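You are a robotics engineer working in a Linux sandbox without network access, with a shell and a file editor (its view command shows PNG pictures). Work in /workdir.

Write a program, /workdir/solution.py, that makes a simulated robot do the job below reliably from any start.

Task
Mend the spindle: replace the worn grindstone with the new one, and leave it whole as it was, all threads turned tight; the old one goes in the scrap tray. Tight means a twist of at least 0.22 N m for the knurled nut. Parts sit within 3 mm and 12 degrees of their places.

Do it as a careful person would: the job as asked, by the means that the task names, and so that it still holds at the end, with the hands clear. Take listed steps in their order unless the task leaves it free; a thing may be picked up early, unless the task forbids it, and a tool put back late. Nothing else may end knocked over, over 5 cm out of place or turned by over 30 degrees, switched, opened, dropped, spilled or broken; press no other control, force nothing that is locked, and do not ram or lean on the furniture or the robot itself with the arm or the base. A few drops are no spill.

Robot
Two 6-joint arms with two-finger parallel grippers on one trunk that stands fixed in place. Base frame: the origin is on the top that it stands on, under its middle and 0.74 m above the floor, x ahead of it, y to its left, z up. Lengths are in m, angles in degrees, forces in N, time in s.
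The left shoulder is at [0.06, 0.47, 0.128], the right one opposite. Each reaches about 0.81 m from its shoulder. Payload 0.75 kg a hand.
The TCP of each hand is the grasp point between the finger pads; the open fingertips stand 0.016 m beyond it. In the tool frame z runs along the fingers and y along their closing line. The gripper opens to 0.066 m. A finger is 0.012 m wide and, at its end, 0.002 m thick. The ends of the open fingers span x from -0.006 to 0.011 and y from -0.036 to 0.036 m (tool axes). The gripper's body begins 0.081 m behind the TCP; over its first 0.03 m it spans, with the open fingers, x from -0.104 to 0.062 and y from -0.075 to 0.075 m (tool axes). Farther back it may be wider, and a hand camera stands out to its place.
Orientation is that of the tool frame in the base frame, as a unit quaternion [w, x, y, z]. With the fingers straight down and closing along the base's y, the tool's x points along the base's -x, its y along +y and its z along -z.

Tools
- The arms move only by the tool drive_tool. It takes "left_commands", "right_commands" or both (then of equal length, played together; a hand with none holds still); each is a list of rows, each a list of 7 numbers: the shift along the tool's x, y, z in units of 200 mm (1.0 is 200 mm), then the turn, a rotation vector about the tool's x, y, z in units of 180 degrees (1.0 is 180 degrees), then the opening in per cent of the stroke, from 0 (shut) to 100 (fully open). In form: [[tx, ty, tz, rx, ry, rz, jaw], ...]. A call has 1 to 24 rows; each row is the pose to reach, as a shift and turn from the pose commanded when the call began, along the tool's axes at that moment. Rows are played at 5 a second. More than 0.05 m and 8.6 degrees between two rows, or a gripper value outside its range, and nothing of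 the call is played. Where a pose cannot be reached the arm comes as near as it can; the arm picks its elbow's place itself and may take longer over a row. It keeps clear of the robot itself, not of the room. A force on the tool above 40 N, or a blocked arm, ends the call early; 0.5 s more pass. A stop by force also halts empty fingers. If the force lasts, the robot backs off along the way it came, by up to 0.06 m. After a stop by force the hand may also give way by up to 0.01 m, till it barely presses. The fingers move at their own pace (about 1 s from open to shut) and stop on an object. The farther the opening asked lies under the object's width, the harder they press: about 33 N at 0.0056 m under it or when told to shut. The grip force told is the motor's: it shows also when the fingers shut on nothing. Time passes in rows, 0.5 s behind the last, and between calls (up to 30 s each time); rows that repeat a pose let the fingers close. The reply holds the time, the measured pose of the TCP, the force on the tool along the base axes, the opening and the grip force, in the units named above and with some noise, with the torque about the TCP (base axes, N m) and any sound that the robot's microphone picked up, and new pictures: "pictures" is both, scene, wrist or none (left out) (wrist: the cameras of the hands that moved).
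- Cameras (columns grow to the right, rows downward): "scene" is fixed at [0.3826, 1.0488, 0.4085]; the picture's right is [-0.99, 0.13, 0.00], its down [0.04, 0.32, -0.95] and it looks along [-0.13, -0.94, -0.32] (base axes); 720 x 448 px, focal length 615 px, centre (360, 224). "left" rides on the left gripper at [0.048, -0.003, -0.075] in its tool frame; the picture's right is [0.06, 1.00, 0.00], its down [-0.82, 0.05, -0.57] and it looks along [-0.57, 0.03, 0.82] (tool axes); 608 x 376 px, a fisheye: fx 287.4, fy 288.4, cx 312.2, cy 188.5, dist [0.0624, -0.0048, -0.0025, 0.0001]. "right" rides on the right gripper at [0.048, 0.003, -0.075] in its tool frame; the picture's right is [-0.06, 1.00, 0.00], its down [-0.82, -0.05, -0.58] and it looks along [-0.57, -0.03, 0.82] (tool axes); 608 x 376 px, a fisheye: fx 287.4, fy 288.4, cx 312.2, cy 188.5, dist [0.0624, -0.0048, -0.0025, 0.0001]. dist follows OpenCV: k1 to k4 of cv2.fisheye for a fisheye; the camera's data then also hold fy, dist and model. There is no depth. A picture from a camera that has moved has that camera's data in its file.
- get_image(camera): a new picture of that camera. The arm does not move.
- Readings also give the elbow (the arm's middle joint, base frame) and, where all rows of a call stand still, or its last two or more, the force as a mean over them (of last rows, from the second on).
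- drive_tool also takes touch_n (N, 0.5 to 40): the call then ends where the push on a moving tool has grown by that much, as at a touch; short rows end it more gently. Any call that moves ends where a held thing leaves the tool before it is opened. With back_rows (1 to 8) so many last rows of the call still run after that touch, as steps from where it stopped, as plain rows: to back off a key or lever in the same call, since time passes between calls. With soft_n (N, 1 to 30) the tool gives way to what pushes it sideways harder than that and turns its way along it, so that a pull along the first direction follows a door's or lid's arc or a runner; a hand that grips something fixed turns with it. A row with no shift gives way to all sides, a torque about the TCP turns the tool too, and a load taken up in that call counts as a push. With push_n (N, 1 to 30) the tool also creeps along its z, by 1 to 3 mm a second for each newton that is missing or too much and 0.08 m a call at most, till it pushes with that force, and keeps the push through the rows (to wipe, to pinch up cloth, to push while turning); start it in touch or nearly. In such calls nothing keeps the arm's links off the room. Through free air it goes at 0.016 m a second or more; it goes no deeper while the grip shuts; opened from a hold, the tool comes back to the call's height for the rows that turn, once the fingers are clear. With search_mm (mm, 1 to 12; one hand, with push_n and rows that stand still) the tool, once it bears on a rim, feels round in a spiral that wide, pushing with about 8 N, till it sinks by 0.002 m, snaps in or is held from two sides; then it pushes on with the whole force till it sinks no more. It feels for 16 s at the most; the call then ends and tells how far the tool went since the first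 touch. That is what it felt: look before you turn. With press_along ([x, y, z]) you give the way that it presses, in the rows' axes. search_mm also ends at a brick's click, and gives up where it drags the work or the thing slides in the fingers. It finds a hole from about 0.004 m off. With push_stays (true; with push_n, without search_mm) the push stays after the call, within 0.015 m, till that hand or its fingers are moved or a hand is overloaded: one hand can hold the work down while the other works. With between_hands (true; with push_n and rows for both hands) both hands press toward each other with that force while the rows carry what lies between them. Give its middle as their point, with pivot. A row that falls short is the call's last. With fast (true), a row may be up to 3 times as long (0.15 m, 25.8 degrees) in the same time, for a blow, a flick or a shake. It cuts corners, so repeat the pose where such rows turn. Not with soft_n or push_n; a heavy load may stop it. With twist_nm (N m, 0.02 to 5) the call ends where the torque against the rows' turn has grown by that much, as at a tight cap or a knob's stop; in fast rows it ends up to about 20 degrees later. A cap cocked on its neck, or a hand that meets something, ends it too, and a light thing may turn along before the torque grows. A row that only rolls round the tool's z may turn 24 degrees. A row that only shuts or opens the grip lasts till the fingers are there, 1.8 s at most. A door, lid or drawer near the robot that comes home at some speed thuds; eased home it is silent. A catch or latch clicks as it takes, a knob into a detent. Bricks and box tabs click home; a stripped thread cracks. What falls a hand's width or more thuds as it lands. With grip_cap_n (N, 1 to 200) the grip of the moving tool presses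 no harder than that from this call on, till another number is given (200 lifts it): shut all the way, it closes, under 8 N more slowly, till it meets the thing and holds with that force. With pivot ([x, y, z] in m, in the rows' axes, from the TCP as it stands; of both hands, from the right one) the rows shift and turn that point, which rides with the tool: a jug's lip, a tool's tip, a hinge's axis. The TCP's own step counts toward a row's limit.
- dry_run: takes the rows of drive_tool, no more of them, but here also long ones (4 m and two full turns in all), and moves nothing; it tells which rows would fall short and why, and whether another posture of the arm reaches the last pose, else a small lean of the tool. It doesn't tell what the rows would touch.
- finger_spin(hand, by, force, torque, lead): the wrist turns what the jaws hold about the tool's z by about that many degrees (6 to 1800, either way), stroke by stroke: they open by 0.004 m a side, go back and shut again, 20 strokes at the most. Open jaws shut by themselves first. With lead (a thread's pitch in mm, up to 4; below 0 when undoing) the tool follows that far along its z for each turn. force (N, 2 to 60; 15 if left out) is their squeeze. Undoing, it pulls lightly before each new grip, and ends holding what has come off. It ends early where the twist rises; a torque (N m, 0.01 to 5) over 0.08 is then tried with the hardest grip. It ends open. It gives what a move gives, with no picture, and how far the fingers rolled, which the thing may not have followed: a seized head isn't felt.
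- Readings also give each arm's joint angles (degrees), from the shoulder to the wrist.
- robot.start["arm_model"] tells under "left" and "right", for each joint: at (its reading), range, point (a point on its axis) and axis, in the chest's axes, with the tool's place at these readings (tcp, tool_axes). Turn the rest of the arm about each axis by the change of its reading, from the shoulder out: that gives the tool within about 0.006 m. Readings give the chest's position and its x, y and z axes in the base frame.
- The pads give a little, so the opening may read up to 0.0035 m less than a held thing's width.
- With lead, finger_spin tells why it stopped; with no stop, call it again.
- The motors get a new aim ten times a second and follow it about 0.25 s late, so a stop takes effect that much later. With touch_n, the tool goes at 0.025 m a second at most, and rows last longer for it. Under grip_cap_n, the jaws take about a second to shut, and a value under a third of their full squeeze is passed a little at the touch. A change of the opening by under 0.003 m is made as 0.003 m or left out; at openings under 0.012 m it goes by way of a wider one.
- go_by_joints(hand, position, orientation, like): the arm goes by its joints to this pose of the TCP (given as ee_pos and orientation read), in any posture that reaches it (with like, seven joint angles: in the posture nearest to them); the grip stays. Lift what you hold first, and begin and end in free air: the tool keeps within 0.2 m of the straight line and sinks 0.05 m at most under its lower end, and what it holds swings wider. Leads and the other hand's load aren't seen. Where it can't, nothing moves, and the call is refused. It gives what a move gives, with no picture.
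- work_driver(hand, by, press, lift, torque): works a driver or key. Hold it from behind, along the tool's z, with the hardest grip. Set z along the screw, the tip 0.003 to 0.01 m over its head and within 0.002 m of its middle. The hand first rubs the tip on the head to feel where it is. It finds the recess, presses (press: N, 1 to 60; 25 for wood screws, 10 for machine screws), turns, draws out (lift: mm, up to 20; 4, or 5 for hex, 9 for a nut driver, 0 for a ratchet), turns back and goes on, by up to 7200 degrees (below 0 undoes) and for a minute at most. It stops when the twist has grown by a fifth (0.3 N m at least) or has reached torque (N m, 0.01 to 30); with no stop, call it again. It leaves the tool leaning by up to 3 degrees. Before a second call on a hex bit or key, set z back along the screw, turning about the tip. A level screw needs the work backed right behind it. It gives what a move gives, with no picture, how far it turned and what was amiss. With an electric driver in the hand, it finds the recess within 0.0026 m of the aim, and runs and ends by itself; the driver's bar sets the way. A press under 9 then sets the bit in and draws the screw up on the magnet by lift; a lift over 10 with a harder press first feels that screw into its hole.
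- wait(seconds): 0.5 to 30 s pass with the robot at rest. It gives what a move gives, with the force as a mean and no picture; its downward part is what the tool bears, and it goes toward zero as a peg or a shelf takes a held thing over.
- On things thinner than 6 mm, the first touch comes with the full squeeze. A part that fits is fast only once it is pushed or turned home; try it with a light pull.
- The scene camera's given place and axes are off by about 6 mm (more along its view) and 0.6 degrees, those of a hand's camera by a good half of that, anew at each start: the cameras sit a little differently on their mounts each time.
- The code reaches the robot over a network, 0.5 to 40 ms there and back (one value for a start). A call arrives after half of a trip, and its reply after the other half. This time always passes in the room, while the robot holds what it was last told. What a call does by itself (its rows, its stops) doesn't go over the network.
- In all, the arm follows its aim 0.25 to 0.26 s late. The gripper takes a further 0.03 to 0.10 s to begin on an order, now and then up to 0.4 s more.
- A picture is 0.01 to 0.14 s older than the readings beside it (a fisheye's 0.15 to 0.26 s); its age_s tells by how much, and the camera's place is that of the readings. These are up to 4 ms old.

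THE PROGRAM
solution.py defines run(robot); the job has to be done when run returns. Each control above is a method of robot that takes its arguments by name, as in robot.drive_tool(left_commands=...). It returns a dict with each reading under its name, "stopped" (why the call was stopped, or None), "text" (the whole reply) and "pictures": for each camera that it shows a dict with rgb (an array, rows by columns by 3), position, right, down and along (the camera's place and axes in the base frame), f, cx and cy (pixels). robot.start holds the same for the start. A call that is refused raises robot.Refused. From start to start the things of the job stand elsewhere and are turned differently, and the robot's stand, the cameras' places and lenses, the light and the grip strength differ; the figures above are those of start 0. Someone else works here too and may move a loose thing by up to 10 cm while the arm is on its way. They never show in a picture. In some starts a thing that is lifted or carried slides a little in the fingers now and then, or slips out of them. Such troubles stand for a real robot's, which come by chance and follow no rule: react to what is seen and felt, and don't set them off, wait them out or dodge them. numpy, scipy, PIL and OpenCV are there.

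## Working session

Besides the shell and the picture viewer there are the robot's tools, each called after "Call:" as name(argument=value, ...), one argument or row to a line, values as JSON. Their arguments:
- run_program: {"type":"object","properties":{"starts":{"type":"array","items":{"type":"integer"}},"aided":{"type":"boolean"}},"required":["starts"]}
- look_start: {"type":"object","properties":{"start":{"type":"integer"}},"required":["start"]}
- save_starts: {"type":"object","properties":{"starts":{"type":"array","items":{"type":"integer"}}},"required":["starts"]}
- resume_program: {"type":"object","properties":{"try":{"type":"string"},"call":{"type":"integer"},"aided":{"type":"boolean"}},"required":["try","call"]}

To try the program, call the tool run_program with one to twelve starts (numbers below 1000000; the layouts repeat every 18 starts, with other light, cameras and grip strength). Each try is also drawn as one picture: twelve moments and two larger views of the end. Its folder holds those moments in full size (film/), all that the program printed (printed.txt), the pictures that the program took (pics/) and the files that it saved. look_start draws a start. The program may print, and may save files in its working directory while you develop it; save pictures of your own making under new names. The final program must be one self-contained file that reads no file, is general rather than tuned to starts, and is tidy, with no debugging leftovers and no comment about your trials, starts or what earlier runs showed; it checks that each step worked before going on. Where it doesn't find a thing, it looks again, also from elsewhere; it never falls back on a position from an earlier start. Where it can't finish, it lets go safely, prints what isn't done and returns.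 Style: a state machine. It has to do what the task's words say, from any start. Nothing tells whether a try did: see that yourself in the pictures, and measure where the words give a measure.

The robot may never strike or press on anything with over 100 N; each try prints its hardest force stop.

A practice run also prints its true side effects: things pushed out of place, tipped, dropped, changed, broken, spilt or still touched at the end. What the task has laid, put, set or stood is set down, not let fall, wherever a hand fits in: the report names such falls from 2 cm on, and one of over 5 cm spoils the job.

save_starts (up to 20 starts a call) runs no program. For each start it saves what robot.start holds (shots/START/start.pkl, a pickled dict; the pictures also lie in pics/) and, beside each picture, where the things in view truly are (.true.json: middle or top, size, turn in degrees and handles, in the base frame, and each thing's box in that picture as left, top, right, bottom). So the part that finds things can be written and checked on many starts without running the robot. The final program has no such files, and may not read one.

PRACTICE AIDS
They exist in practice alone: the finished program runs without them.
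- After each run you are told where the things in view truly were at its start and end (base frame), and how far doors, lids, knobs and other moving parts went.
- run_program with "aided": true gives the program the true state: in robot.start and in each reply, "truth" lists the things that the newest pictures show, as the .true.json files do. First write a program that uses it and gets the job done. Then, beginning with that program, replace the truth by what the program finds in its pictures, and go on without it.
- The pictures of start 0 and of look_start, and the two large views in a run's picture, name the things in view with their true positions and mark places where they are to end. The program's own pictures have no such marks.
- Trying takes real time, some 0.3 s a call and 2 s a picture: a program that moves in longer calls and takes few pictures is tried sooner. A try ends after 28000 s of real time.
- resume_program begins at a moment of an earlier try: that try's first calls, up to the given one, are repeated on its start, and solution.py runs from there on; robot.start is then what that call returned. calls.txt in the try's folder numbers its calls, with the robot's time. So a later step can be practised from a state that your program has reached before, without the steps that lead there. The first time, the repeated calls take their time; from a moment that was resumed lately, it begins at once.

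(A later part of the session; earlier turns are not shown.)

```bash
cd /workdir && cat dev/src/c_things.py
```

```text
# ------------------------------------------------------------------- the things and their looks

FINGERTIP = 0.016               # beyond the TCP
PAD_MIDDLE = 0.0025             # along the tool's x
FINGER_HALF = 0.005
FULL_OPENING = 0.066
YAWS, LEANS = np.arange(-180, 180, 10), np.arange(-20, 41, 5)   # of the hand
STANDING = 10                   # up to this tilt a part counts as upright
CORNERS = np.array([[-1, -1], [1, -1], [1, 1], [-1, 1]])
PLATE_HALF, PLATE_TOP = np.array([0.0788, 0.0636]), 0.012
SCREW_PLACE = np.array([0.0664, 0.0513])
REST_MIDDLE, REST_HALF, REST_TOP = np.array([0, -0.0465]), np.array([0.0132, 0.0115]), 0.063
COLUMN_RADIUS, COLUMN_TOP = 0.027, 0.061    # the stone lies on it
SHAFT_RADIUS, SHAFT_TOP = 0.006, 0.1115
GUARD_GAP = 59                  # half the angle of its open side
TRAY_HALF, TRAY_RIM, TRAY_FLOOR = np.array([0.065, 0.055]), 0.022, 0.004
LEAFLET_HALF, LEAFLET_TOP, LEAFLET_SLOPE = np.array([0.21, 0.0965]), 0.265, 2.0


@dataclass(eq=False)
class Part:
    """A round part of the spindle.  Its own frame has the origin in the middle of its foot."""
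    name: str
    tiers: tuple                # radius, bottom and top of its cylinders, from the foot up
    rings: tuple                # radius and height of the circles that show from above,
    steps: tuple                # of those that show only on the near side,
    under: tuple                # and of those that show from other sides
    colour: tuple               # colour of its top, and the radius and height at which it shows
    surfaces: tuple             # what tells its tiers from the table however it lies
    bite: float                 # how far the fingertips go below its top
    opening: float              # of the fingers, before they shut on it
    seat: float                 # height of its foot on the spindle
    tilts: tuple                # at which it may come to rest after a fall
    topple: float = 50.0        # from a smaller tilt it falls back on its foot
    faintest: float = 0.22      # the least score of its rings in a photo
    place: str = 'spindle'      # or 'table', 'hand', 'tray', 'lost'
    foot: np.ndarray = field(default_factory=lambda: np.zeros(3))
    yaw: float = 0.0            # the guard is open toward its -y
    tumble: np.ndarray = None   # its whole pose, where it does not stand upright
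    home: np.ndarray = None     # the pose in which it, or the worn stone, sat on the spindle
    stance: np.ndarray = None   # and the pose of the hand that held it there
    relays: int = 0             # how often it was set down for a new grip
    tried: tuple = ()           # the grips with which taking it has failed

    @property
    def radius(self):
        return max(self.tiers)[0]

    @property
    def height(self):
        return self.tiers[-1][2]

    @property
    def width(self):
        return 2 * self.tiers[-1][0]

    @property
    def flat(self):
        return self.height < self.radius

    @property
    def tumbled(self):
        return self.tumble is not None

    @property
    def pose(self):
        return self.tumble if self.tumbled else upright(self.foot, self.yaw)

    @property
    def middle(self):
        return apply(self.pose, [self.height / 2 * UP])[0]

    @property
    def relay_cost(self):
        """What it costs to set it down for a new grip, against the awkwardness of poses."""
        return 8.0 * (1 + 2 * self.relays)

    def put(self, pose):
        """Note the pose in which it has been found or left."""
        self.foot, self.yaw = pose[:3, 3], heading(pose[:3, 0])
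        self.tumble = pose if tilt_of(pose) > STANDING else None

    def outline(self, circles=()):
        circles += self.rings + self.steps
        return np.vstack([circle(radius, z, 16 + int(1500 * radius)) for radius, z in circles])

    def edges(self, eye):
        """All of its outline that shows from a point of its own frame."""
        edges = [self.outline(self.under)]
        for radius, bottom, top in self.tiers:
            cosine = radius / distance(eye, [0, 0])
            for side in (-1, 1) if cosine < 0.7 else ():
                angle = np.radians(heading(eye)) + side * np.arccos(cosine)
                x, y = radius * np.cos(angle), radius * np.sin(angle)
                edges.append(segment([x, y, bottom], [x, y, top], int((top - bottom) / 0.003) + 1))
        return unhidden(np.vstack(edges), eye, self.tiers)

    def hull(self):
        """Points on the rims of its cylinders."""
        return np.vstack([circle(r, z, 16)[:, :3] for r, *ends in self.tiers for z in ends])

    def grounded(self, poses):
        """Poses raised or lowered till it touches the table."""
        return raised(poses, -apply(poses, self.hull())[..., 2].min(axis=-1))

    def rests(self, point, tilt, step):
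        """Poses in which it rests at a tilt over a point, for headings `step` degrees apart."""
        poses = tipped(np.zeros(3), np.arange(0, 360, step if tilt % 180 else 360), tilt)
        return upright(point) @ self.grounded(poses @ upright(-self.height / 2 * UP))

    def grip(self, foot, yaw, lean, bite=None):
        """The tool pose in which the middle of the pads meets it, where it stands upright."""
        tilt = np.radians(lean)
        depth = ((bite or self.bite) - FINGER_HALF * abs(np.sin(tilt))) / 2
        beyond = depth / np.maximum(np.cos(tilt), 0.5)
        pad = np.multiply.outer(FINGERTIP - beyond, UP) + [PAD_MIDDLE, 0, 0]
        return hand_pose(foot + np.multiply.outer(self.height - depth, UP), yaw, lean, pad)

    def over(self, grip):
        """The tool pose from which the fingers come straight down to a grip."""
        return raised(grip, 0.025 if self.tumbled else self.bite + 0.006)

    def approach(self, grip):
        """The tool pose from which it is first seen on the way to a grip."""
        if self.tumbled:
            return self.over(grip) @ upright(-0.04 * UP)
        return raised(self.over(grip), 0.04)

    def tumbled_grips(self):
        """Tool poses for taking it by its higher end, indexed [lean, yaw]."""
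        leans = np.c_[span(90 if self.flat else 80, 5)]
        if tilt_of(self.pose) < 105:
            return self.pose @ self.grip(np.zeros(3), YAWS, leans)
        over = tipped(self.height * UP, 0, 180)
        return self.pose @ over @ self.grip(np.zeros(3), YAWS, leans, self.height - 0.003)


def spindle_parts():
    """The stack from the bottom up, and the new stone."""
    circles = (0.029, 0.0201, 0.0067)
    stone = dict(tiers=((0.029, 0, 0.025),), rings=tuple((r, 0.025) for r in circles), steps=(),
                 under=tuple((r, 0) for r in circles), bite=0.018, opening=FULL_OPENING,
                 seat=COLUMN_TOP, tilts=(0, 20, 45, 65, 90))
    return (Part('worn stone', colour=None, surfaces=('speckled',), faintest=0.12, **stone),
            Part('flange', tiers=((0.02, 0, 0.0047), (0.0135, 0.0047, 0.014)),
                 rings=((0.02, 0.0045), (0.0135, 0.0133), (0.0066, 0.014)),
                 steps=((0.0135, 0.0057),), under=((0.02, 0), (0.0066, 0)), colour=None,
                 surfaces=(), bite=0.007, opening=0.036, seat=0.086,
                 tilts=(0, 25, 50, 130, 155, 180), topple=60),
            Part('nut', tiers=((0.012, 0, 0.0035), (0.0167, 0.0035, 0.014)),
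                 rings=((0.0167, 0.014), (0.0063, 0.014)), steps=(),
                 under=((0.0167, 0.0035), (0.012, 0.0035), (0.012, 0), (0.0063, 0)),
                 colour=('yellow', 0.012, 0.014), surfaces=('yellow', 'yellow'), bite=0.01,
                 opening=0.048, seat=0.1, tilts=(0, 25, 50, 90, 130, 155, 180)),
            Part('guard', tiers=((0.038, 0, 0.112), (0.013, 0.112, 0.135)),
                 rings=((0.0385, 0.1112), (0.013, 0.1336)), steps=((0.013, 0.1172),),
                 under=((0.038, 0),), colour=('red', 0.028, 0.115), surfaces=('red', 'black'),
                 bite=0.0145, opening=0.048, seat=PLATE_TOP, tilts=(0, 25, 50, 68, 80, 90),
                 topple=8),
            Part('new stone', colour=('blue', 0.015, 0.025), surfaces=('pink',), place='lost',
                 **stone))


def finger_corners(width, side):
    """Corners of a finger's end in the tool frame, from its back round the tip to its pad."""
    y = width / 2 + 0.0003
    return np.array([[0.013, y + 0.008, -0.005], [0.0081, y + 0.0016, FINGERTIP],
                     [0.0081, y, FINGERTIP], [-0.002, y, FINGERTIP],
                     [-0.0055, y, -0.005]]) * [1, side, 1]


def finger_outline():
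    edges = []
    for side in (-1, 1):
        corners = finger_corners(FULL_OPENING, side)[::side]
        for a, b in (corners[0:2], corners[3:5], corners[1:3] if side < 0 else corners[2:4]):
            edges.append(segment(a + (b - a) / 10, b - (b - a) / 10, 14, contrast=1))
    return np.vstack(edges)


def mask_fingers(photo, width):
    """Mark the fingers in a photo whose pose is given in the tool frame."""
    height, breadth = photo.free.shape
    for side in (-1, 1):
        corners = finger_corners(width, side)
        corners[[0, 4]] += 2 * (corners[[0, 4]] - corners[[1, 3]])
        edge = photo.pixels(corners)
        border = 0 if side < 0 else breadth
        shape = np.int32(np.r_[edge, [[edge[4, 0], height], [border, height],
                                      [border, min(edge[0, 1], edge[1, 1] + 15)]]])
        cv2.fillPoly(photo.free, [shape], 0)
        cv2.polylines(photo.free, [shape], True, 0, 7)


def mask_part(photo, part, pose):
    shape = cv2.convexHull(np.int32(photo.pixels(apply(pose, part.hull()))))
    cv2.fillPoly(photo.free, [shape], 0)
    cv2.polylines(photo.free, [shape], True, 0, 15)


def unhidden(outline, eye, tiers):
    """The points of an outline that no cylinder (radius, bottom, top) on its axis hides."""
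    points = outline[:, :3]
    sight = eye - points
    nearest = -(points * sight)[:, :2].sum(axis=1) / (sight[:, :2] ** 2).sum(axis=1)
    hidden, own = np.zeros(len(points), bool), distance(points, [0, 0])
    for radius, bottom, top in tiers:
        levels = np.c_[[bottom + 0.0015, top - 0.0015]]
        enter, leave = np.sort((levels - points[:, 2]) / sight[:, 2], axis=0)
        share = np.clip(nearest, np.maximum(enter, 0), leave)
        passing = distance(points + share[:, None] * sight, [0, 0])
        hidden |= (leave > 0) & (passing < np.clip(own - 1e-5, radius - 1e-5, radius + 0.001))
    return outline[~hidden]


def ring_map(photo, points, cell, radii):
    """How well circles of these radii round each point of a level grid lie on edges."""
    pixels = photo.pixels(points)
    across, down = slopes(blur(sample(photo.rgb, pixels), 0.9))
    floor = (2 * photo.grain) ** 2
    weight = photo.shows(pixels) / ((across ** 2 + down ** 2).sum(axis=2) + floor)
    directions = ((across + 1j * down) ** 2).sum(axis=2) * weight
    maps = []
    for radius in radii:
        x, y, _ = np.moveaxis(grid(*[span(radius + 3 * cell, cell)] * 2), -1, 0)
        band = np.exp(-0.5 * ((np.hypot(x, y) - radius) / max(0.7 * cell, 0.02 * radius)) ** 2)
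        kernel = np.complex64(band / band.sum() * np.exp(-2j * np.arctan2(y, x)))
        maps.append(fftconvolve(directions, kernel, 'same').real)
    return maps


def shows_colour(photo, part, poses):
    """Share of the visible top that has the part's colour, or none if the part has none."""
    name, radius, height = part.colour or (None, 0.8 * part.rings[1][0], part.height)
    pixels = photo.pixels(apply(poses, circle(radius, height, 16)[:, :3]))
    rgb, shown = sample(photo.rgb, pixels), photo.shows(pixels)
    if name:
        share = colour_share(rgb, name)
    else:
        share = np.min([1 - colour_share(rgb, other) for other in ('red', 'blue')], axis=0)
    return (share * shown).sum(axis=-1) / np.maximum(shown.sum(axis=-1), 8)


def part_guesses(photo, part, near, reach, count=4):
    """Likely poses of a part that stands at the height of `near`, the best first."""
    cell = np.clip(photo.pixel_size(near + part.height * UP), 0.0006, 0.0014)
    offsets = span(reach + part.radius, cell)
    feet = grid(offsets, offsets) + near
    maps = []
    for height in {z for _, z in part.rings}:
        maps += ring_map(photo, feet + height * UP, cell, [r for r, z in part.rings if z == height])
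    score = np.exp(np.log(np.maximum(maps, 0.03)).mean(axis=0)).astype(np.float32)
    peaks = (score == cv2.dilate(score, np.ones((9, 9)))) & (score > 0.07)
    peaks &= distance(feet, near) <= reach
    if not peaks.any():
        return []
    poses = upright(feet[peaks])
    score = score[peaks] * shows_colour(photo, part, poses)
    return [(score[k], poses[k]) for k in np.argsort(-score)[:count] if score[k] > 0.05]


def fit_part(photo, part, pose, cov, search=0):
    """Refine the pose of a part, with `cov` for its top.  Returns it and a quality up to 1."""
    shaft = ((SHAFT_RADIUS, 0, SHAFT_TOP - pose[2, 3]),) if part.place == 'spindle' else ()
    outline = unhidden(part.outline(), photo.eye(pose), part.tiers + shaft)
    outline[:, 2] -= part.height
    top = upright(part.height * UP)
    fit = align(photo, outline, pose @ top, cov, search)
    pose = fit.pose @ inverse(top)
    radii = np.linalg.norm(outline[:, :2], axis=1)
    weakest = min(fit.quality(np.isclose(radii, radius)) for radius, _ in part.rings)
    colour = min(1, 2 * shows_colour(photo, part, pose[None])[0])
    return pose, colour * min(1, 2 * fit.shown.mean()) * (2 * fit.quality() + weakest) / 3


def surface_map(photo, surface):
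    """1 where a photo shows a kind of surface, -1 where not, and 0 where it shows nothing."""
    grey = photo.rgb.mean(axis=2)
    if surface == 'speckled':
        high, low = (morphed(grey, way, 9) for way in (cv2.MORPH_CLOSE, cv2.MORPH_OPEN))
        share = np.clip(((high - low) / (high + 10) - 0.08) / 0.12, 0, 1) * photo.free
    elif surface == 'black':
        share = np.clip((0.6 - grey / np.median(grey)) / 0.15, 0, 1)
        share -= colour_share(photo.rgb, 'red') * (share - 0.5)
    else:
        colours = ('pink', 'blue') if surface == 'pink' else (surface,)
        share = np.max([colour_share(blur(photo.rgb, 1.2), colour) for colour in colours], axis=0)
    share = morphed(morphed(share, cv2.MORPH_CLOSE, 9), cv2.MORPH_OPEN, 7)
    return (2 * share - 1) * photo.free


def covering(photo, part, pose, point, cell, windows):
    """Shift a pose till its silhouette covers most of maps of the level round a point.

    There is a map for each of the part's tiers.  Returns the cover and the pose."""
    eye, size, play = photo.pose[:3, 3], len(windows[0]), 14
    sight = apply(pose, part.hull()) - eye
    shadow = eye + sight * (point - eye)[2] / sight[:, 2:]
    corners = np.int32(np.round((shadow - shadow.mean(axis=0))[:, :2] / cell)) + size // 2 - play
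    cover = 0
    for window, rims in zip(windows, np.split(corners, len(part.tiers))):
        shape = np.zeros((size - 2 * play,) * 2, np.float32)
        cv2.fillConvexPoly(shape, cv2.convexHull(rims), 1)
        cover = cover + cv2.matchTemplate(window, shape, cv2.TM_CCORR)
    _, best, _, (x, y) = cv2.minMaxLoc(cover)
    shift = point - shadow.mean(axis=0) + cell * np.array([x - play, y - play, 0])
    return best, upright(shift) @ pose


def patch_guesses(photo, part, near, reach):
    """Poses in which a part would cover a patch of its surface, at each of its likely tilts."""
    size = np.cbrt(part.radius ** 2 * part.height)
    cell, half = size / 16, int(28 + 12 * part.height / size)
    points = grid(*[span(reach + half * cell, cell)] * 2, 0.7 * part.radius) + near
    maps = [sample(surface_map(photo, surface), photo.pixels(points), cv2.BORDER_CONSTANT)
            for surface in part.surfaces]
    patches = blur(np.maximum(maps[0], 0), 10) - blur(np.maximum(maps[0], 0), 24)
    patches[distance(points, near) > reach] = 0
    peaks = np.argwhere((patches == cv2.dilate(patches, np.ones((25, 25)))) & (patches > 0.15))
    for y, x in sorted(peaks.tolist(), key=lambda peak: -patches[tuple(peak)])[:3]:
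        windows = [cv2.getRectSubPix(each, (2 * half + 1,) * 2, (x, y)) for each in maps]
        for tilt in part.tilts:
            rests = part.rests(points[y, x] - 0.7 * part.radius * UP, tilt, 10)
            found = [covering(photo, part, pose, points[y, x], cell, windows) for pose in rests]
            covers = np.array([cover for cover, _ in found])
            turns = (np.arange(len(found)) - covers.argmax()) / len(found)
            for k in {covers.argmax(), np.argmax(covers * (np.cos(2 * np.pi * turns) < 0))}:
                if covers[k] > 100:
                    yield found[k][1]


def fit_lying(photos, part, pose, cov, search=8):
    """Refine any pose of a part in some photos.  Returns it, a quality, and a weight of proof."""
    middle, fits = upright(part.height / 2 * UP), []
    for photo in photos * 2:
        outline = part.edges(photo.eye(pose))
        outline[:, 2] -= part.height / 2
        fits.append(align(photo, outline, pose @ middle, cov, search))
        pose = fits[-1].pose @ inverse(middle)
        if len(photos) > 1:
            cov = fits[-1].cov + spread([1.5, 1.5, 0.1], 0.003)
    match, shown = (np.concatenate(values) for values in
                    zip(*[(fit.match, fit.shown) for fit in fits[len(photos):]]))
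    quality = match.sum() / max(shown.sum(), 0.7 * len(shown))
    return pose, quality, match.sum() - 0.4 * shown.sum()


def find_lying(photos, part, near, reach):
    """Fits of a part that may lie any way up at the height of `near`, the best first."""
    tilts = [tilt for tilt in part.tilts if tilt == 0 or (part.flat and abs(tilt - 90) > 35)]
    guesses = []
    for photo in photos:
        for _, pose in part_guesses(photo, part, near, reach, 2):
            guesses += [rest for tilt in tilts for rest in part.rests(pose[:3, 3], tilt, 90)]
        if part.surfaces:
            guesses += patch_guesses(photo, part, near, reach)
    fits = [fit_lying(photos, part, pose, spread([7, 7, 0.1], 0.005)) for pose in guesses]
    return sorted(fits, key=lambda fit: -fit[2])


def guard_fit(photo, guard, foot, yaws):
    """For each yaw: how well the guard's open side then agrees with the red of its wall."""
    wall = np.array([circle(guard.radius, z, 240)[:, :3] for z in (0.012, 0.024, 0.036)])
    sight = photo.pose[:2, 3] - foot[:2] - wall[0, :, :2]
    facing = (sight * wall[0, :, :2]).sum(axis=1) / np.linalg.norm(sight, axis=1) / guard.radius
    pixels = photo.pixels(wall + foot)
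    red = (2 * sample(colour_share(photo.rgb, 'red'), pixels) - 1) * photo.shows(pixels)
    is_open = abs(wrapped(heading(wall[0]) - np.c_[yaws] + 90)) < GUARD_GAP
    return np.where(is_open, -0.5, 0.5) @ (red.mean(axis=0) * np.maximum(facing - 0.2, 0))


def sides(corners, count):
    """The outlines of a polygon's sides, short of its corners."""
    ends = zip(corners, np.roll(corners, -1, axis=0))
    return [segment(a + (b - a) / 16, b - (b - a) / 16, count) for a, b in ends]


def spindle_outline(photo, pose, guard):
    """What a camera sees of the edges of the spindle's plate and its guard."""
    eye = photo.eye(pose)
    edges = [circle(0.0045, 0.0135, 12, screw, contrast=1) for screw in SCREW_PLACE * CORNERS]
    edges += [side for side in sides(np.c_[PLATE_HALF * CORNERS, np.full(4, PLATE_TOP)], 24)
              if np.cross(side[0, 3:6], eye - side[0, :3])[2] > -0.0035]
    edges.append(guard.outline() + [0, 0, guard.seat, 0, 0, 0, 0])
    return unhidden(np.vstack(edges), eye, np.add(guard.tiers, [0, 0, guard.seat]))


def plate_guess(photo, axis):
    """The pose of the plate, but for half a turn, from the place of its axis."""
    cell = 0.0015
    offsets = span(0.125, cell)
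    pixels = photo.pixels(grid(offsets, offsets, PLATE_TOP) + axis)
    shown = photo.shows(pixels)
    grey = np.log(sample(photo.rgb, pixels).mean(axis=2) + 20)
    spots = np.clip(blur(grey, 5) - blur(grey, 1.5), 0, 0.4) * shown
    edges = [blur(np.tanh(abs(slope) * 30) * shown, 1) for slope in slopes(blur(grey, 1))]
    shifts = grid(span(0.012, cell), span(0.012, cell)).reshape(-1, 3)
    screws, corners = (np.c_[half * CORNERS, np.zeros(4)] for half in (SCREW_PLACE, PLATE_HALF))
    rim = np.vstack(sides(corners, 12))
    best = (-1, None)
    for yaw in range(0, 180, 2):
        poses = upright(shifts, yaw)
        at_screws, at_rim = (apply(poses, p[:, :3])[..., :2] / cell + len(offsets) // 2
                             for p in (screws, rim))
        way = abs(rim[:, 3:6] @ poses[0, :3, :3].T)
        on_edge = sample(edges[0], at_rim) * way[:, 1] + sample(edges[1], at_rim) * way[:, 0]
        score = sample(spots, at_screws).sum(axis=1) + on_edge.mean(axis=1)
        if score.max() > best[0]:
            best = score.max(), upright(axis + shifts[score.argmax()], yaw)
    return best[1]


def find_tray(photo, near, reach):
    """The tray's pose, and the share of it that was seen."""
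    cell = 0.002 + reach / 150
    offsets = span(reach + 0.09, cell)
    points = grid(offsets + near[0], offsets + near[1], TRAY_RIM - 0.004)
    pixels = photo.pixels(points)
    yellow = sample(colour_share(photo.rgb, 'yellow'), pixels)
    evidence = (2 * yellow - 1) * photo.shows(pixels)
    patch = grid(span(0.09, cell), span(0.09, cell))
    aside = 0.1 * distance(points, near) + (distance(points, near) > reach)
    best = (None, -1)
    for yaw in range(0, 180, 6):
        inside = (abs(patch @ about(2, np.radians(yaw)))[..., :2] < TRAY_HALF).all(axis=2)
        score = fftconvolve(evidence, np.float32(inside / inside.sum()), 'same')
        k = np.unravel_index(np.argmax(score - aside), score.shape)
        if score[k] > best[1]:
            best = upright(points[k] * [1, 1, 0], yaw), score[k]
    return best


def print_map(photo, known):
    """1 where a photo shows print on bright paper, -1 where not, 0 over the known things."""
    shown = photo.free.copy()
    for points in known:
        cv2.fillPoly(shown, [cv2.convexHull(np.int32(photo.pixels(points)))], 0)
    grey = photo.rgb.mean(axis=2)
    bright = 0.6 * np.percentile(grey[shown > 0], 75)
    ink = False
    for size, contrast in ((13, 0.07), (95, 0.3)):
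        paper = np.float32(morphed(np.uint8(grey * shown), cv2.MORPH_CLOSE, size))
        ink |= (paper - grey > contrast * paper + 2 * photo.grain) & (paper > bright)
    filled = morphed(morphed(np.uint8(ink * shown), cv2.MORPH_CLOSE, 45), cv2.MORPH_OPEN, 9)
    return blur((2.0 * filled - 1) * shown, 2)


def find_leaflet(photos, spindle, known):
    """The pose of the leaflet's stand, which faces the spindle; None where none is near."""
    (half, depth), top = LEAFLET_HALF, LEAFLET_TOP
    x, z, _ = grid(np.linspace(0.015 - half, half - 0.015, 13),
                   np.linspace(0.012, top - 0.012, 8)).reshape(-1, 3).T
    face = np.c_[x, z / LEAFLET_SLOPE - depth, z]
    around = np.r_[face[:13] - [0, 0.015, 0.012], face[::13] - [0.025, 0, 0],
                   face[12::13] + [0.025, 0, 0]]
    points = np.r_[face, around]
    weights = np.r_[np.ones(len(face)), -np.ones(len(around))] / len(face)
    maps = [print_map(photo, known) for photo in photos]

    def scores(poses):
        total, placed = np.zeros(len(poses)), apply(poses, points)
        for photo, printed in zip(photos, maps):
            eye = photo.eye(poses) - face.mean(axis=0)
            facing = np.clip(eye @ [0, -LEAFLET_SLOPE, 1] / np.linalg.norm(eye, axis=1), 0, 1)
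            seen = sample(printed, photo.pixels(placed), cv2.BORDER_CONSTANT)
            total += facing * (seen @ weights)
        return total

    places = grid(span(0.6, 0.025), span(0.6, 0.025)).reshape(-1, 3)
    places = places[abs(distance(places, [0, 0]) - 0.38) < 0.22]
    poses = np.vstack([upright(places + spindle, heading(places) - 90 + turn)
                       for turn in span(48, 12)])
    for step in (0.012, 0.005):
        best = poses[np.argmax(scores(poses))]
        shifts = grid(span(3 * step, step), span(3 * step, step)).reshape(-1, 3)
        poses = best @ np.vstack([upright(shifts, turn) for turn in span(900 * step, 300 * step)])
    score = scores(poses)
    return poses[np.argmax(score)] if score.max() > 0.3 else None


def bare_table(photos, spindle, points):
    """Which points of a grid some photo shows to be plain table top, like that at the spindle."""
    bare = np.zeros(points.shape[:2], bool)
    for photo in photos:
        pixels = photo.pixels(points)
        shade = np.log(blur(sample(photo.rgb, pixels), 0.8) + 10)
        plain = photo.shows(pixels) & (np.hypot(*slopes(shade)).max(axis=2) < 0.035)
        plain &= distance(points, photo.pose[:3, 3]) < 1.5 * photo.pose[2, 3]
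        near = plain & (abs(distance(points, spindle) - 0.14) < 0.04)
        if near.sum() > 100:
            change = shade - np.median(shade[near], axis=0)
            alike = (np.ptp(change, axis=2) < 0.05) & (abs(change.mean(axis=2)) < 0.3)
            bare |= plain & alike
    return bare
```

```bash
cd /workdir && cat dev/src/d_arm.py dev/src/e_room.py
```

```text
# ---------------------------------------------------------------------------------------- arm

ROW_TURN = 8.0                  # the most that a plain row may turn
SWING_INWARD = 76.7             # farther toward the middle, the arm would meet the trunk
ELBOW_RANGE = (12, 140)         # short of the stretched arm, and of the hand meeting the shoulder
SNUG = 0.15                     # N m: more twist than friction alone gives
PLAY = np.radians([0.3, 0.7, 0.75, 0.25, 0.4, 0.15])    # lost motion where a joint reverses


class Arm:
    """One arm.  Its poses are true ones: the readings corrected by the learnt joint offsets."""

    def __init__(self, robot, side):
        self.robot, self.side, self.reading = robot, side, robot.start
        self.sign = 1 if side == 'left' else -1
        model = robot.start['arm_model'][side]
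        self.shoulder = np.add(robot.start['chest position'], model['point'][1])
        self.limits = np.radians(np.delete(model['range'], 2, axis=0))
        self.limits[0] = np.sort(self.sign * np.radians([-SWING_INWARD, 100]))
        self.limits[2] = ELBOW_BEND + np.radians(ELBOW_RANGE)
        self.rest_pose = hand_pose([0.3, 0.42 * self.sign, 0.325], 0, 0)
        self.given_mount = inverse(self.read_pose()) @ camera_pose(robot.start['pictures'][side])
        self.mount = self.given_mount
        self.tint = camera_tint(robot.start['pictures'][side])
        self.offsets = np.zeros(6)
        self.aim = self.read_joints()
        self.slack = np.zeros(6)    # where each joint's aim stands within its play
        self.opening = FULL_OPENING
        self.load = None            # the part in the hand
        self.hold = np.eye(4)       # and its pose in the tool frame

    def read(self, name):
        return self.reading[f'{self.side}_{name}']

    def read_pose(self):
        w, x, y, z = self.read('orientation')
        return frame(Rotation.from_quat([x, y, z, w]).as_matrix(), np.array(self.read('ee_pos')))

    def read_joints(self):
        return joints_of(self.shoulder, self.read_pose())

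    def pose(self):
        return pose_of(self.shoulder, self.read_joints() + self.offsets)

    def height(self):
        return self.pose()[2, 3]

    def load_pose(self):
        return self.pose() @ self.hold

    def joints_for(self, pose):
        return joints_of(self.shoulder, pose) - self.offsets

    def leeway(self, q):
        """Degrees to the nearest joint limit."""
        return np.degrees(np.minimum(q - self.limits[:, 0], self.limits[:, 1] - q).min(axis=-1))

    def drive(self, aims, **options):
        """Play a row for each set of joint aims.  Returns whether a twist or a hole ended it."""
        poses = pose_of(self.shoulder, np.asarray(aims))
        while len(poses):
            base = inverse(pose_of(self.shoulder, self.aim))
            steps = np.array([step_of(base @ pose) for pose in poses[:24]])
            steps = steps[np.cumsum(np.linalg.norm(steps[:, :3], axis=1) > 2.8) == 0]
            rows = np.c_[steps[:, 3:] / 0.2, steps[:, :3] / np.pi,
                         np.full(len(steps), 100 * self.opening / FULL_OPENING)]
            options[f'{self.side}_commands'] = rows.tolist()
            self.reading = self.robot.drive_tool(**options)
            end, poses = poses[len(steps) - 1], poses[len(steps):]
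            stop, miss = self.reading['stopped'], np.linalg.norm((self.read_pose() - end)[:3, 3])
            if not stop and 'out of reach' in self.reading['text'] and miss > 0.025:
                stop = 'out of reach'
            if stop:
                self.aim, self.slack = self.read_joints(), np.zeros(6)
                if 'torque grew' in stop or 'it sank' in stop:
                    return True
                raise Setback(f'the {self.side} arm did not get there: {stop}')
            self.aim = joints_of(self.shoulder, end)
        return False

    def follow(self, path, pace=0.035, turn=ROW_TURN, rest=0, **options):
        """Make the joints read as a path says, by `pace` metres and `turn` degrees a row.

        The aims lead by as much as the joints trail now, and take up the play at reversals."""
        trail, corners = self.aim - self.slack - self.read_joints(), [self.aim]
        for q, change in zip(path, np.diff(np.vstack([self.read_joints(), path]), axis=0)):
            moves = abs(change) > np.radians(0.08)
            self.slack = np.where(moves, np.sign(change) * PLAY / 2, self.slack)
            corners.append(q + trail + self.slack)
        fine = np.linspace(corners[:-1], corners[1:], 12, axis=1).reshape(-1, 6)
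        poses = pose_of(self.shoulder, fine)
        shifts = np.linalg.norm(np.diff(poses[:, :3, 3], axis=0), axis=1)
        turns = angle_between(poses[:-1], poses[1:])
        time = np.r_[0, np.cumsum(np.maximum(shifts / pace, turns / turn) + 1e-9)]
        moments = np.linspace(0, time[-1], int(np.ceil(time[-1])) + 1)[1:]
        rows = np.array([np.interp(moments, time, joint) for joint in fine.T]).T
        if turn > ROW_TURN:
            options['fast'] = True
        return self.drive(np.r_[rows, np.tile(rows[-1], (rest, 1))], **options)

    def move(self, rise, degrees=0.0, axis=np.zeros(3), **options):
        """Raise the tool, and turn it about the vertical through the point `axis`."""
        count = int(max(abs(rise) / 0.01, abs(degrees) / 8)) + 1
        share = np.arange(1, count + 1) / count
        change = upright(axis + np.outer(share, rise * UP), share * degrees) @ upright(-axis)
        path = self.joints_for(change @ self.pose())
        if self.leeway(path).min() < min(0, self.leeway(self.read_joints()) - 0.5):
            raise Setback(f'the {self.side} arm is at the end of its reach')
        return self.follow(path, **options)

    def steer(self, pose):
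        """One step toward a pose nearby."""
        self.follow([0.2 * self.read_joints() + 0.8 * self.joints_for(pose)], pace=0.01)

    def settle(self, pose):
        """Come down to a pose from just above it, till the tool is well centred there."""
        for attempt in range(5):
            for height in (0.01, 0.004, -0.001):
                self.steer(raised(pose, height))
            if distance(self.pose()[:3, 3], pose[:3, 3]) < 0.0007 + 0.0002 * attempt:
                return

    def push(self):
        """The upward force on the tool."""
        return self.read('wrist_force')[2]

    def sink(self, pose, depth):
        """One step down, staying over a pose."""
        self.steer(raised(pose, self.height() - pose[2, 3] - depth))

    def lower(self, pose, push=5.0):
        """Go on down to a pose in short steps.  Returns whether something holds the tool up.

        That shows as a rise of the force by about `push`, or by less if the step falls short."""
        forces = [1.5]
        for _ in range(60):
            height, aim = self.height(), self.aim
            step = min(height - pose[2, 3] + 0.0005, 0.005)
            if step < 0.0017:
                break
            self.sink(pose, step)
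            share = np.clip((height - self.height()) / (0.8 * step), 0, 1)
            if self.push() - max(np.median(forces), 1) > push * (0.6 + share):
                self.drive([aim + share * (self.aim - aim)])
                return True
            forces.append(self.push())
        return False

    def feel_for_hole(self):
        """Rub the load round on what holds it up.  Returns whether it sank in."""
        height, down = self.height(), -self.read_pose()[2, :3]
        self.drive([self.aim] * 2, push_n=7, search_mm=3, press_along=down.tolist())
        return height - self.height() > 0.003

    def press(self, pose, force):
        """Press down at a pose and ease off again.  Returns whether a snap was heard."""
        aim, slack, snapped = self.aim, self.slack, False
        for _ in range(25):
            self.sink(pose, 0.0025 if self.push() < force - 10 else 0.0017)
            snapped = 'snap' in str(self.reading.get('heard'))
            if snapped or self.push() > force:
                break
        self.drive([aim])
        self.slack = slack
        return snapped

    def drag(self, way):
        """Draw the load along the table in a light grip, so that it swivels over its rim."""
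        shifts = np.outer([0, 0.028], way * [1, 1, 0]) - np.outer([0.007, 0.011], UP)
        self.follow(self.joints_for(upright(shifts) @ self.pose()), pace=0.005, grip_cap_n=10)
        self.drive([self.aim], grip_cap_n=200)

    def wring(self, torque):
        """Roll the wrist on till a torque is met or the fingers slip.  Returns the most it met."""
        roll, twists = np.radians([0, 0, 0, 0, 0, 1.2]), [0]
        while max(twists) < torque and len(twists) < 26 and np.sum(np.greater(twists, SNUG)) < 6:
            self.drive([self.aim + roll])
            twists.append(-np.dot(self.read('ft_torque'), self.read_pose()[:3, 2]))
        self.drive([self.aim - roll])
        return max(twists)

    def comes_up(self, pull):
        """Pull lightly at what the fingers grip, and ease off again if it stays."""
        aim, slack, height = self.aim, self.slack, self.height()
        for _ in range(5):
            self.move(0.003)
            if self.height() - height > 0.0035:
                return True
            if -self.push() > pull:
                break
        self.drive([aim])
        self.slack = slack
        return False

    def set_fingers(self, opening):
        self.opening = opening
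        self.drive([self.aim] * 2)

    def grips(self, part):
        return self.opening == 0 and any(-0.006 < self.read('width') - 2 * radius < 0.0025
                                         for radius, _, _ in part.tiers)

    def place_photo(self, photo):
        photo.pose = pose_of(self.shoulder, photo.joints + self.offsets) @ self.mount
        return photo

    def photo_of(self, picture):
        photo = Photo(picture, self.mount, self.tint)
        mask_fingers(photo, self.read('width'))
        photo.joints = joints_of(self.shoulder, camera_pose(picture) @ inverse(self.given_mount))
        return self.place_photo(photo)

    def picture(self):
        return self.robot.get_image(camera=self.side)['pictures'][self.side]

    def photo(self):
        return self.photo_of(self.picture())

    def fit_mount(self, pictures):
        """Find how the camera sits on the hand from the outline of the open fingers."""
        brightest = np.max([picture['rgb'] for picture in pictures], axis=0)
        photo = Photo(dict(pictures[0], rgb=brightest), self.given_mount)
        fit = align(photo, finger_outline(), np.eye(4), spread(0.25, 0.003), 28, pieces=2)
        if fit.quality() < 0.7:
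            raise Setback(f'the {self.side} camera does not show the fingertips')
        self.mount = inverse(fit.pose) @ self.given_mount


class Calibration:
    """Kalman filter for the arms' joint offsets and the spindle's pose, fed with its pictures."""

    def __init__(self, arms, guard):
        self.arms, self.guard = arms, guard
        self.state = np.zeros(15)
        self.cov = np.diag(np.r_[np.radians([0.8, 0.8, 1, 2, 2, 3.5] * 2), 0.04, 0.04, 0.2] ** 2)
        self.last_joints = {}

    def spindle(self, state=None):
        x, y, yaw = (self.state if state is None else state)[12:]
        return upright([x, y, 0], np.degrees(yaw))

    def learn(self, arm, photo, near):
        """Take in a photo that may show the guarded spindle near a point.  Returns if it did."""
        guesses = part_guesses(arm.place_photo(photo), self.guard, near, 0.09, 1)
        if not guesses or guesses[0][0] < 0.15:
            return False
        guess = plate_guess(photo, guesses[0][1][:3, 3] * [1, 1, 0])
        if not self.last_joints:
            self.state[12:] = *guess[:2, 3], np.radians(heading(guess[:3, 0]))
        own = 6 * self.arms.index(arm) + np.arange(6)
        cov = self.cov.copy()
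        moved = np.linalg.norm(photo.joints - self.last_joints.get(arm, photo.joints))
        cov[own, own] += np.radians(0.02 + 0.15 * moved) ** 2

        def seen(state):
            camera = pose_of(arm.shoulder, photo.joints + state[own]) @ arm.mount
            return inverse(camera) @ self.spindle(state)

        slope = np.array([step_of(inverse(seen(self.state)) @ seen(self.state + d)) / 1e-5
                          for d in 1e-5 * np.eye(15)]).T
        prior = slope @ cov @ slope.T + spread(0.05, 0.0002)
        pose = self.spindle()
        start = min((step_of(inverse(pose) @ guess @ upright(np.zeros(3), yaw))
                     for yaw in (0, 180)), key=np.linalg.norm)
        outline = spindle_outline(photo, pose @ nudge(start), self.guard)
        fit = align(photo, outline, pose, prior, search=10, start=start)
        if fit.quality() < 0.55 or fit.match.sum() < 80:
            return False
        gain = cov @ slope.T @ np.linalg.inv(prior)
        self.state = self.state + gain @ fit.step
        self.cov = cov - gain @ (prior - fit.cov) @ gain.T
        self.last_joints[arm] = photo.joints
        for k, each in enumerate(self.arms):
            each.offsets = self.state[6 * k:6 * k + 6]
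        return True


# --------------------------------------------------------------------------------------- room

LINK_RADIUS = 0.035
STOREY = 0.01                       # the step in which heights of ways are tried
BERTH = 0.028                       # the gap that is kept on the way
CLEAR_HEIGHT = SHAFT_TOP + 0.021    # of a carried part's foot over the spindle


@dataclass
class Block:
    """An obstacle: an upright box with rounded corners, or a wedge with its ridge along x."""
    pose: np.ndarray
    radius: float
    top: float
    half: tuple = (0, 0)
    ridge: float = None         # where the wedge is highest, along y

    def gap(self, x, y, z):
        (cos, sin, _), (x0, y0, z0) = self.pose[:3, 0].tolist(), self.pose[:3, 3].tolist()
        x, y, z = x - x0, y - y0, z - z0
        wide, deep = x, y
        if any(self.half):
            x, y = cos * x + sin * y, cos * y - sin * x
            wide, deep = np.maximum(abs(x) - self.half[0], 0), np.maximum(abs(y) - self.half[1], 0)
        gap = np.maximum(np.sqrt(wide * wide + deep * deep) - self.radius, z - self.top)
        for side in (-1, 1) if self.ridge else ():
            run, rise = self.half[1] - side * self.ridge, self.top
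            beyond = (side * rise * (y - self.ridge) + run * (z - rise)) / np.hypot(run, rise)
            gap = np.maximum(gap, beyond - self.radius)
        return gap

    def hull(self, margin):
        rings = [circle(self.radius + margin, z, 12, corner)[:, :3]
                 for corner in CORNERS * self.half for z in (0, min(self.top, 0.2))]
        return apply(self.pose, np.vstack(rings))


def part_blocks(part):
    if not part.tumbled:
        return [Block(part.pose, radius, top) for radius, _, top in part.tiers]
    level = upright(part.middle * [1, 1, 0], heading(part.tumble[:3, 2]))
    points = apply(inverse(level) @ part.tumble, part.hull())
    return [Block(level, 0, points[:, 2].max(), abs(points[:, :2]).max(axis=0))]


def hand_spheres(opening):
    """Middles (in the tool frame) and radii of spheres that cover the hand, the wrist last."""
    fingers = [(PAD_MIDDLE, side * (opening / 2 + out), z, radius) for side in (-1, 1)
               for out, z, radius in ((0.002, 0.01, 0.006), (0.007, -0.008, 0.01),
                                      (0.012, -0.03, 0.017), (0.018, -0.06, 0.026))]
    body = [(x, y, -0.101, 0.022) for x in (-0.085, -0.02, 0.045) for y in (-0.056, 0, 0.056)]
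    back = [(x, y, -0.15, 0.04) for x in (-0.065, 0.035) for y in (-0.035, 0.035)]
    hand = np.array(fingers + body + back + [(0.06, 0, -0.085, 0.028), (0, 0, -WRIST_TO_TCP, 0.05)])
    return hand[:, :3], hand[:, 3]


def arm_spheres(arm, q, opening):
    """Middles and radii of spheres that cover the hand and the arm."""
    middles, radii = hand_spheres(opening)
    middles = apply(pose_of(arm.shoulder, q), middles)
    wrist, elbow = middles[..., -1:, :], elbow_of(arm.shoulder, q)[..., None, :]
    links = (elbow + np.c_[[0, 0.25, 0.5, 0.75]] * (wrist - elbow),
             elbow + np.c_[[0.2, 0.4]] * (arm.shoulder - elbow))
    return np.concatenate([middles, *links], axis=-2), np.r_[radii, [LINK_RADIUS] * 6]


def releases(part, hold):
    """Poses over the origin in which a part that is held askew can be let go, and their costs.

    It is to fall on its foot from there, or else to rest on its rim or head for another grip."""
    leans = wrapped(lean_of(inverse(hold)) + np.arange(0, 360, 2.5))
    leans = leans[abs(leans) < 84]
    poses = hand_pose(np.zeros(3), 0, leans) @ hold
    poses = part.grounded(upright(-poses[:, :3, 3] - part.height / 2 * poses[:, :3, 2]) @ poses)
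    middles, radii = hand_spheres(part.opening)
    spare = (apply(poses @ inverse(hold), middles)[..., 2] - radii)[:, radii > 0.02].min(axis=1)
    tilt = tilt_of(poses)
    costs = np.where(tilt < part.topple, 3 * (tilt / part.topple) ** 2, np.inf)
    for rest, cost in ((90, 6), (180, 25)) if part.flat else ():
        costs = np.minimum(costs, cost + ((tilt - rest) / 4) ** 2)
    return poses, np.where(spare > 0.004, costs + (leans / 45) ** 2, np.inf)


class Room:
    """What is known to stand on the table, and how the arms keep clear of it.

    Till the leaflet's place is known, all below the height `ground` counts as taken."""

    def __init__(self, arms, parts):
        self.arms, self.parts = arms, parts
        self.spindle = self.tray = self.leaflet = None
        self.spots = np.zeros((0, 3))       # on bare table
        self.ground = min(LEAFLET_TOP - 0.01, *(arm.height() - 0.025 for arm in arms))

    def stack(self):
        return [part for part in self.parts if part.place == 'spindle']

    def seat(self, part):
        return self.spindle[:3, 3] + part.seat * UP

    def place_leaflet(self, pose):
        ridge, self.ground = LEAFLET_TOP / LEAFLET_SLOPE - LEAFLET_HALF[1], 0
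        if pose is not None:
            self.leaflet = Block(pose, 0, LEAFLET_TOP, LEAFLET_HALF, ridge)

    def blocks(self, ignoring=()):
        blocks = [Block(np.eye(4), 0.05, 1.0)]
        for arm in self.arms:
            base = upright(arm.shoulder * [1, 1, 0])
            blocks += [Block(base, 0.1, 0.02), Block(base, 0.075, 0.18)]
        if self.spindle is not None:
            blocks += [Block(self.spindle, 0, PLATE_TOP - 0.003, PLATE_HALF),
                       Block(self.spindle, COLUMN_RADIUS, COLUMN_TOP),
                       Block(self.spindle, 0.008, SHAFT_TOP),
                       Block(self.spindle @ upright([*REST_MIDDLE, 0]), 0, REST_TOP, REST_HALF)]
        if self.tray is not None and 'tray' not in ignoring:
            blocks.append(Block(self.tray, 0, TRAY_RIM, TRAY_HALF))
        if self.leaflet is not None:
            blocks.append(self.leaflet)
        for part in self.parts:
            if part.place not in ('hand', 'lost') and part not in ignoring:
                blocks += part_blocks(part)
        return blocks

    def gaps(self, points, ignoring=()):
        x, y, z = np.moveaxis(points, -1, 0).astype(np.float32, order='C')
        return np.min([block.gap(x, y, z) for block in self.blocks(ignoring)], axis=0)

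    def arm_gaps(self, arm, q, opening, ignoring=()):
        middles, radii = arm_spheres(arm, q + arm.offsets, opening)
        lost = [max(part.height, part.width) for part in self.parts if part.place == 'lost']
        ground = np.where(radii == LINK_RADIUS, 0, max([self.ground] + lost))
        over_ground = middles[..., 2] + 0.005 - ground
        return np.minimum(self.gaps(middles, ignoring), over_ground) - radii, radii

    def cost(self, arm, poses, opening=FULL_OPENING, ignoring=()):
        """How awkward tool poses are; infinite where the arm cannot take them."""
        q = arm.joints_for(poses)
        leeway, cost = arm.leeway(q), np.full(poses.shape[:-2], np.inf)
        within = leeway > 1.4
        gaps, radii = self.arm_gaps(arm, q[within], opening, ignoring)
        cramped = (np.maximum(1 - gaps / np.minimum(2 * radii, 0.04), 0) ** 2).sum(axis=-1)
        cost[within] = np.where(gaps.min(axis=-1) > 0, cramped, np.inf)
        return cost + np.maximum(1 - leeway / 6, 0) ** 2 + 0.3 * (q[..., 5] / np.pi) ** 2

    def beneath(self, part, foot):
        """A part, and the things that the fingers have to come near to hold it at a place."""
        things = [part]
        if distance(foot, self.spindle[:3, 3]) < 0.02:
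            things += self.stack()
        if distance(foot, self.tray[:3, 3]) < TRAY_HALF[1]:
            things.append('tray')
        return things

    def handling_cost(self, arm, part, poses, foot):
        """The cost of holding a part that stands at `foot`, and of lifting it from there."""
        ignoring, lean = self.beneath(part, foot), lean_of(poses)
        return ((lean / np.where(lean < 0, 12, 22)) ** 2
                + self.cost(arm, poses, part.opening, ignoring)
                + self.cost(arm, raised(poses, CLEAR_HEIGHT - foot[2]), part.width, ignoring))

    def righting_cost(self, arm, part, grips):
        """The cost of grips on a part that has tumbled, and of standing it up afterward."""
        ignoring = self.beneath(part, part.middle)
        later = [releases(part, inverse(grip) @ part.pose)[1].min() for grip in grips[:, 0]]
        sloping, lean = np.degrees(np.arcsin(grips[..., 2, 1])), lean_of(grips)
        return (np.c_[later] + (sloping / 10) ** 2 + np.where(lean < 43, (lean / 45) ** 2, np.inf)
                + self.cost(arm, grips, FULL_OPENING, ignoring)
                + self.cost(arm, part.approach(grips), FULL_OPENING, ignoring))

    def clearance(self, arm, q):
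        """The least gap that the arm and its load keep, for each set of joint angles."""
        gap = self.arm_gaps(arm, q, arm.read('width'))[0].min(axis=-1)
        if arm.load:
            points = apply(pose_of(arm.shoulder, q + arm.offsets) @ arm.hold, arm.load.hull())
            gap = np.minimum(gap, np.minimum(self.gaps(points), points[..., 2]).min(axis=-1))
        return gap

    def kept_low(self, arm, across, first, last):
        """A way across, sunk as far as there is room, from `first` to `last` storeys below it."""
        drops = STOREY * np.arange(max(first, last) + 1)
        q = arm.joints_for(raised(pose_of(arm.shoulder, across + arm.offsets), -drops[:, None]))
        free = (self.clearance(arm, q[1:]) > BERTH) & (arm.leeway(q[1:]) > 1)
        depth = np.r_[first, np.cumprod(free, axis=0).sum(axis=0)[1:-1], last]
        levels = np.r_[first, np.minimum(depth[:-1], depth[1:]), last]
        return np.vstack([q[np.linspace(a, b, abs(b - a) + 1, dtype=int), k]
                          for k, (a, b) in enumerate(zip(levels, levels[1:]))])

    def travel(self, arm, pose):
        """Take an arm up as far as needed, across, and down to a pose.  A load is kept low.

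        Where the arm cannot rise enough at the ends, the shoulder arches the way across."""
        columns, routes, enough = [], [], 0.018 if arm.load else BERTH
        for end in (arm.pose(), pose):
            q = arm.joints_for(raised(end, np.arange(0, 0.4, STOREY)))
            leeway = arm.leeway(q)
            columns.append((end[2, 3], q[np.cumsum(leeway < min(0.8, leeway[0] - 0.1)) == 0]))
        for arch, level in product((0, 0.2, 0.45), np.arange(0, 0.42, STOREY)):
            up, down = (q[:1 + max(0, round((level - z) / STOREY))] for z, q in columns)
            across = np.linspace(up[-1], down[-1], 40)
            across[:, 1] -= arch * np.sin(np.linspace(0, np.pi, 40))
            gap = self.clearance(arm, across).min()
            routes.append((min(gap, enough) - 0.02 * (level + arch), gap, up, across, down))
            if gap > enough:
                break
        _, gap, up, across, down = max(routes, key=lambda route: route[0])
        if gap < 0.004:
            raise Setback(f'the {arm.side} arm finds no free way')
        if arm.load:
            arm.follow(self.kept_low(arm, across, len(up) - 1, len(down) - 1), pace=0.022, rest=2)
            return
        if len(up) > 1:
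            arm.follow(up[1:], pace=0.02)
        arm.follow(np.r_[across[1:], down[::-1]], rest=2)
```

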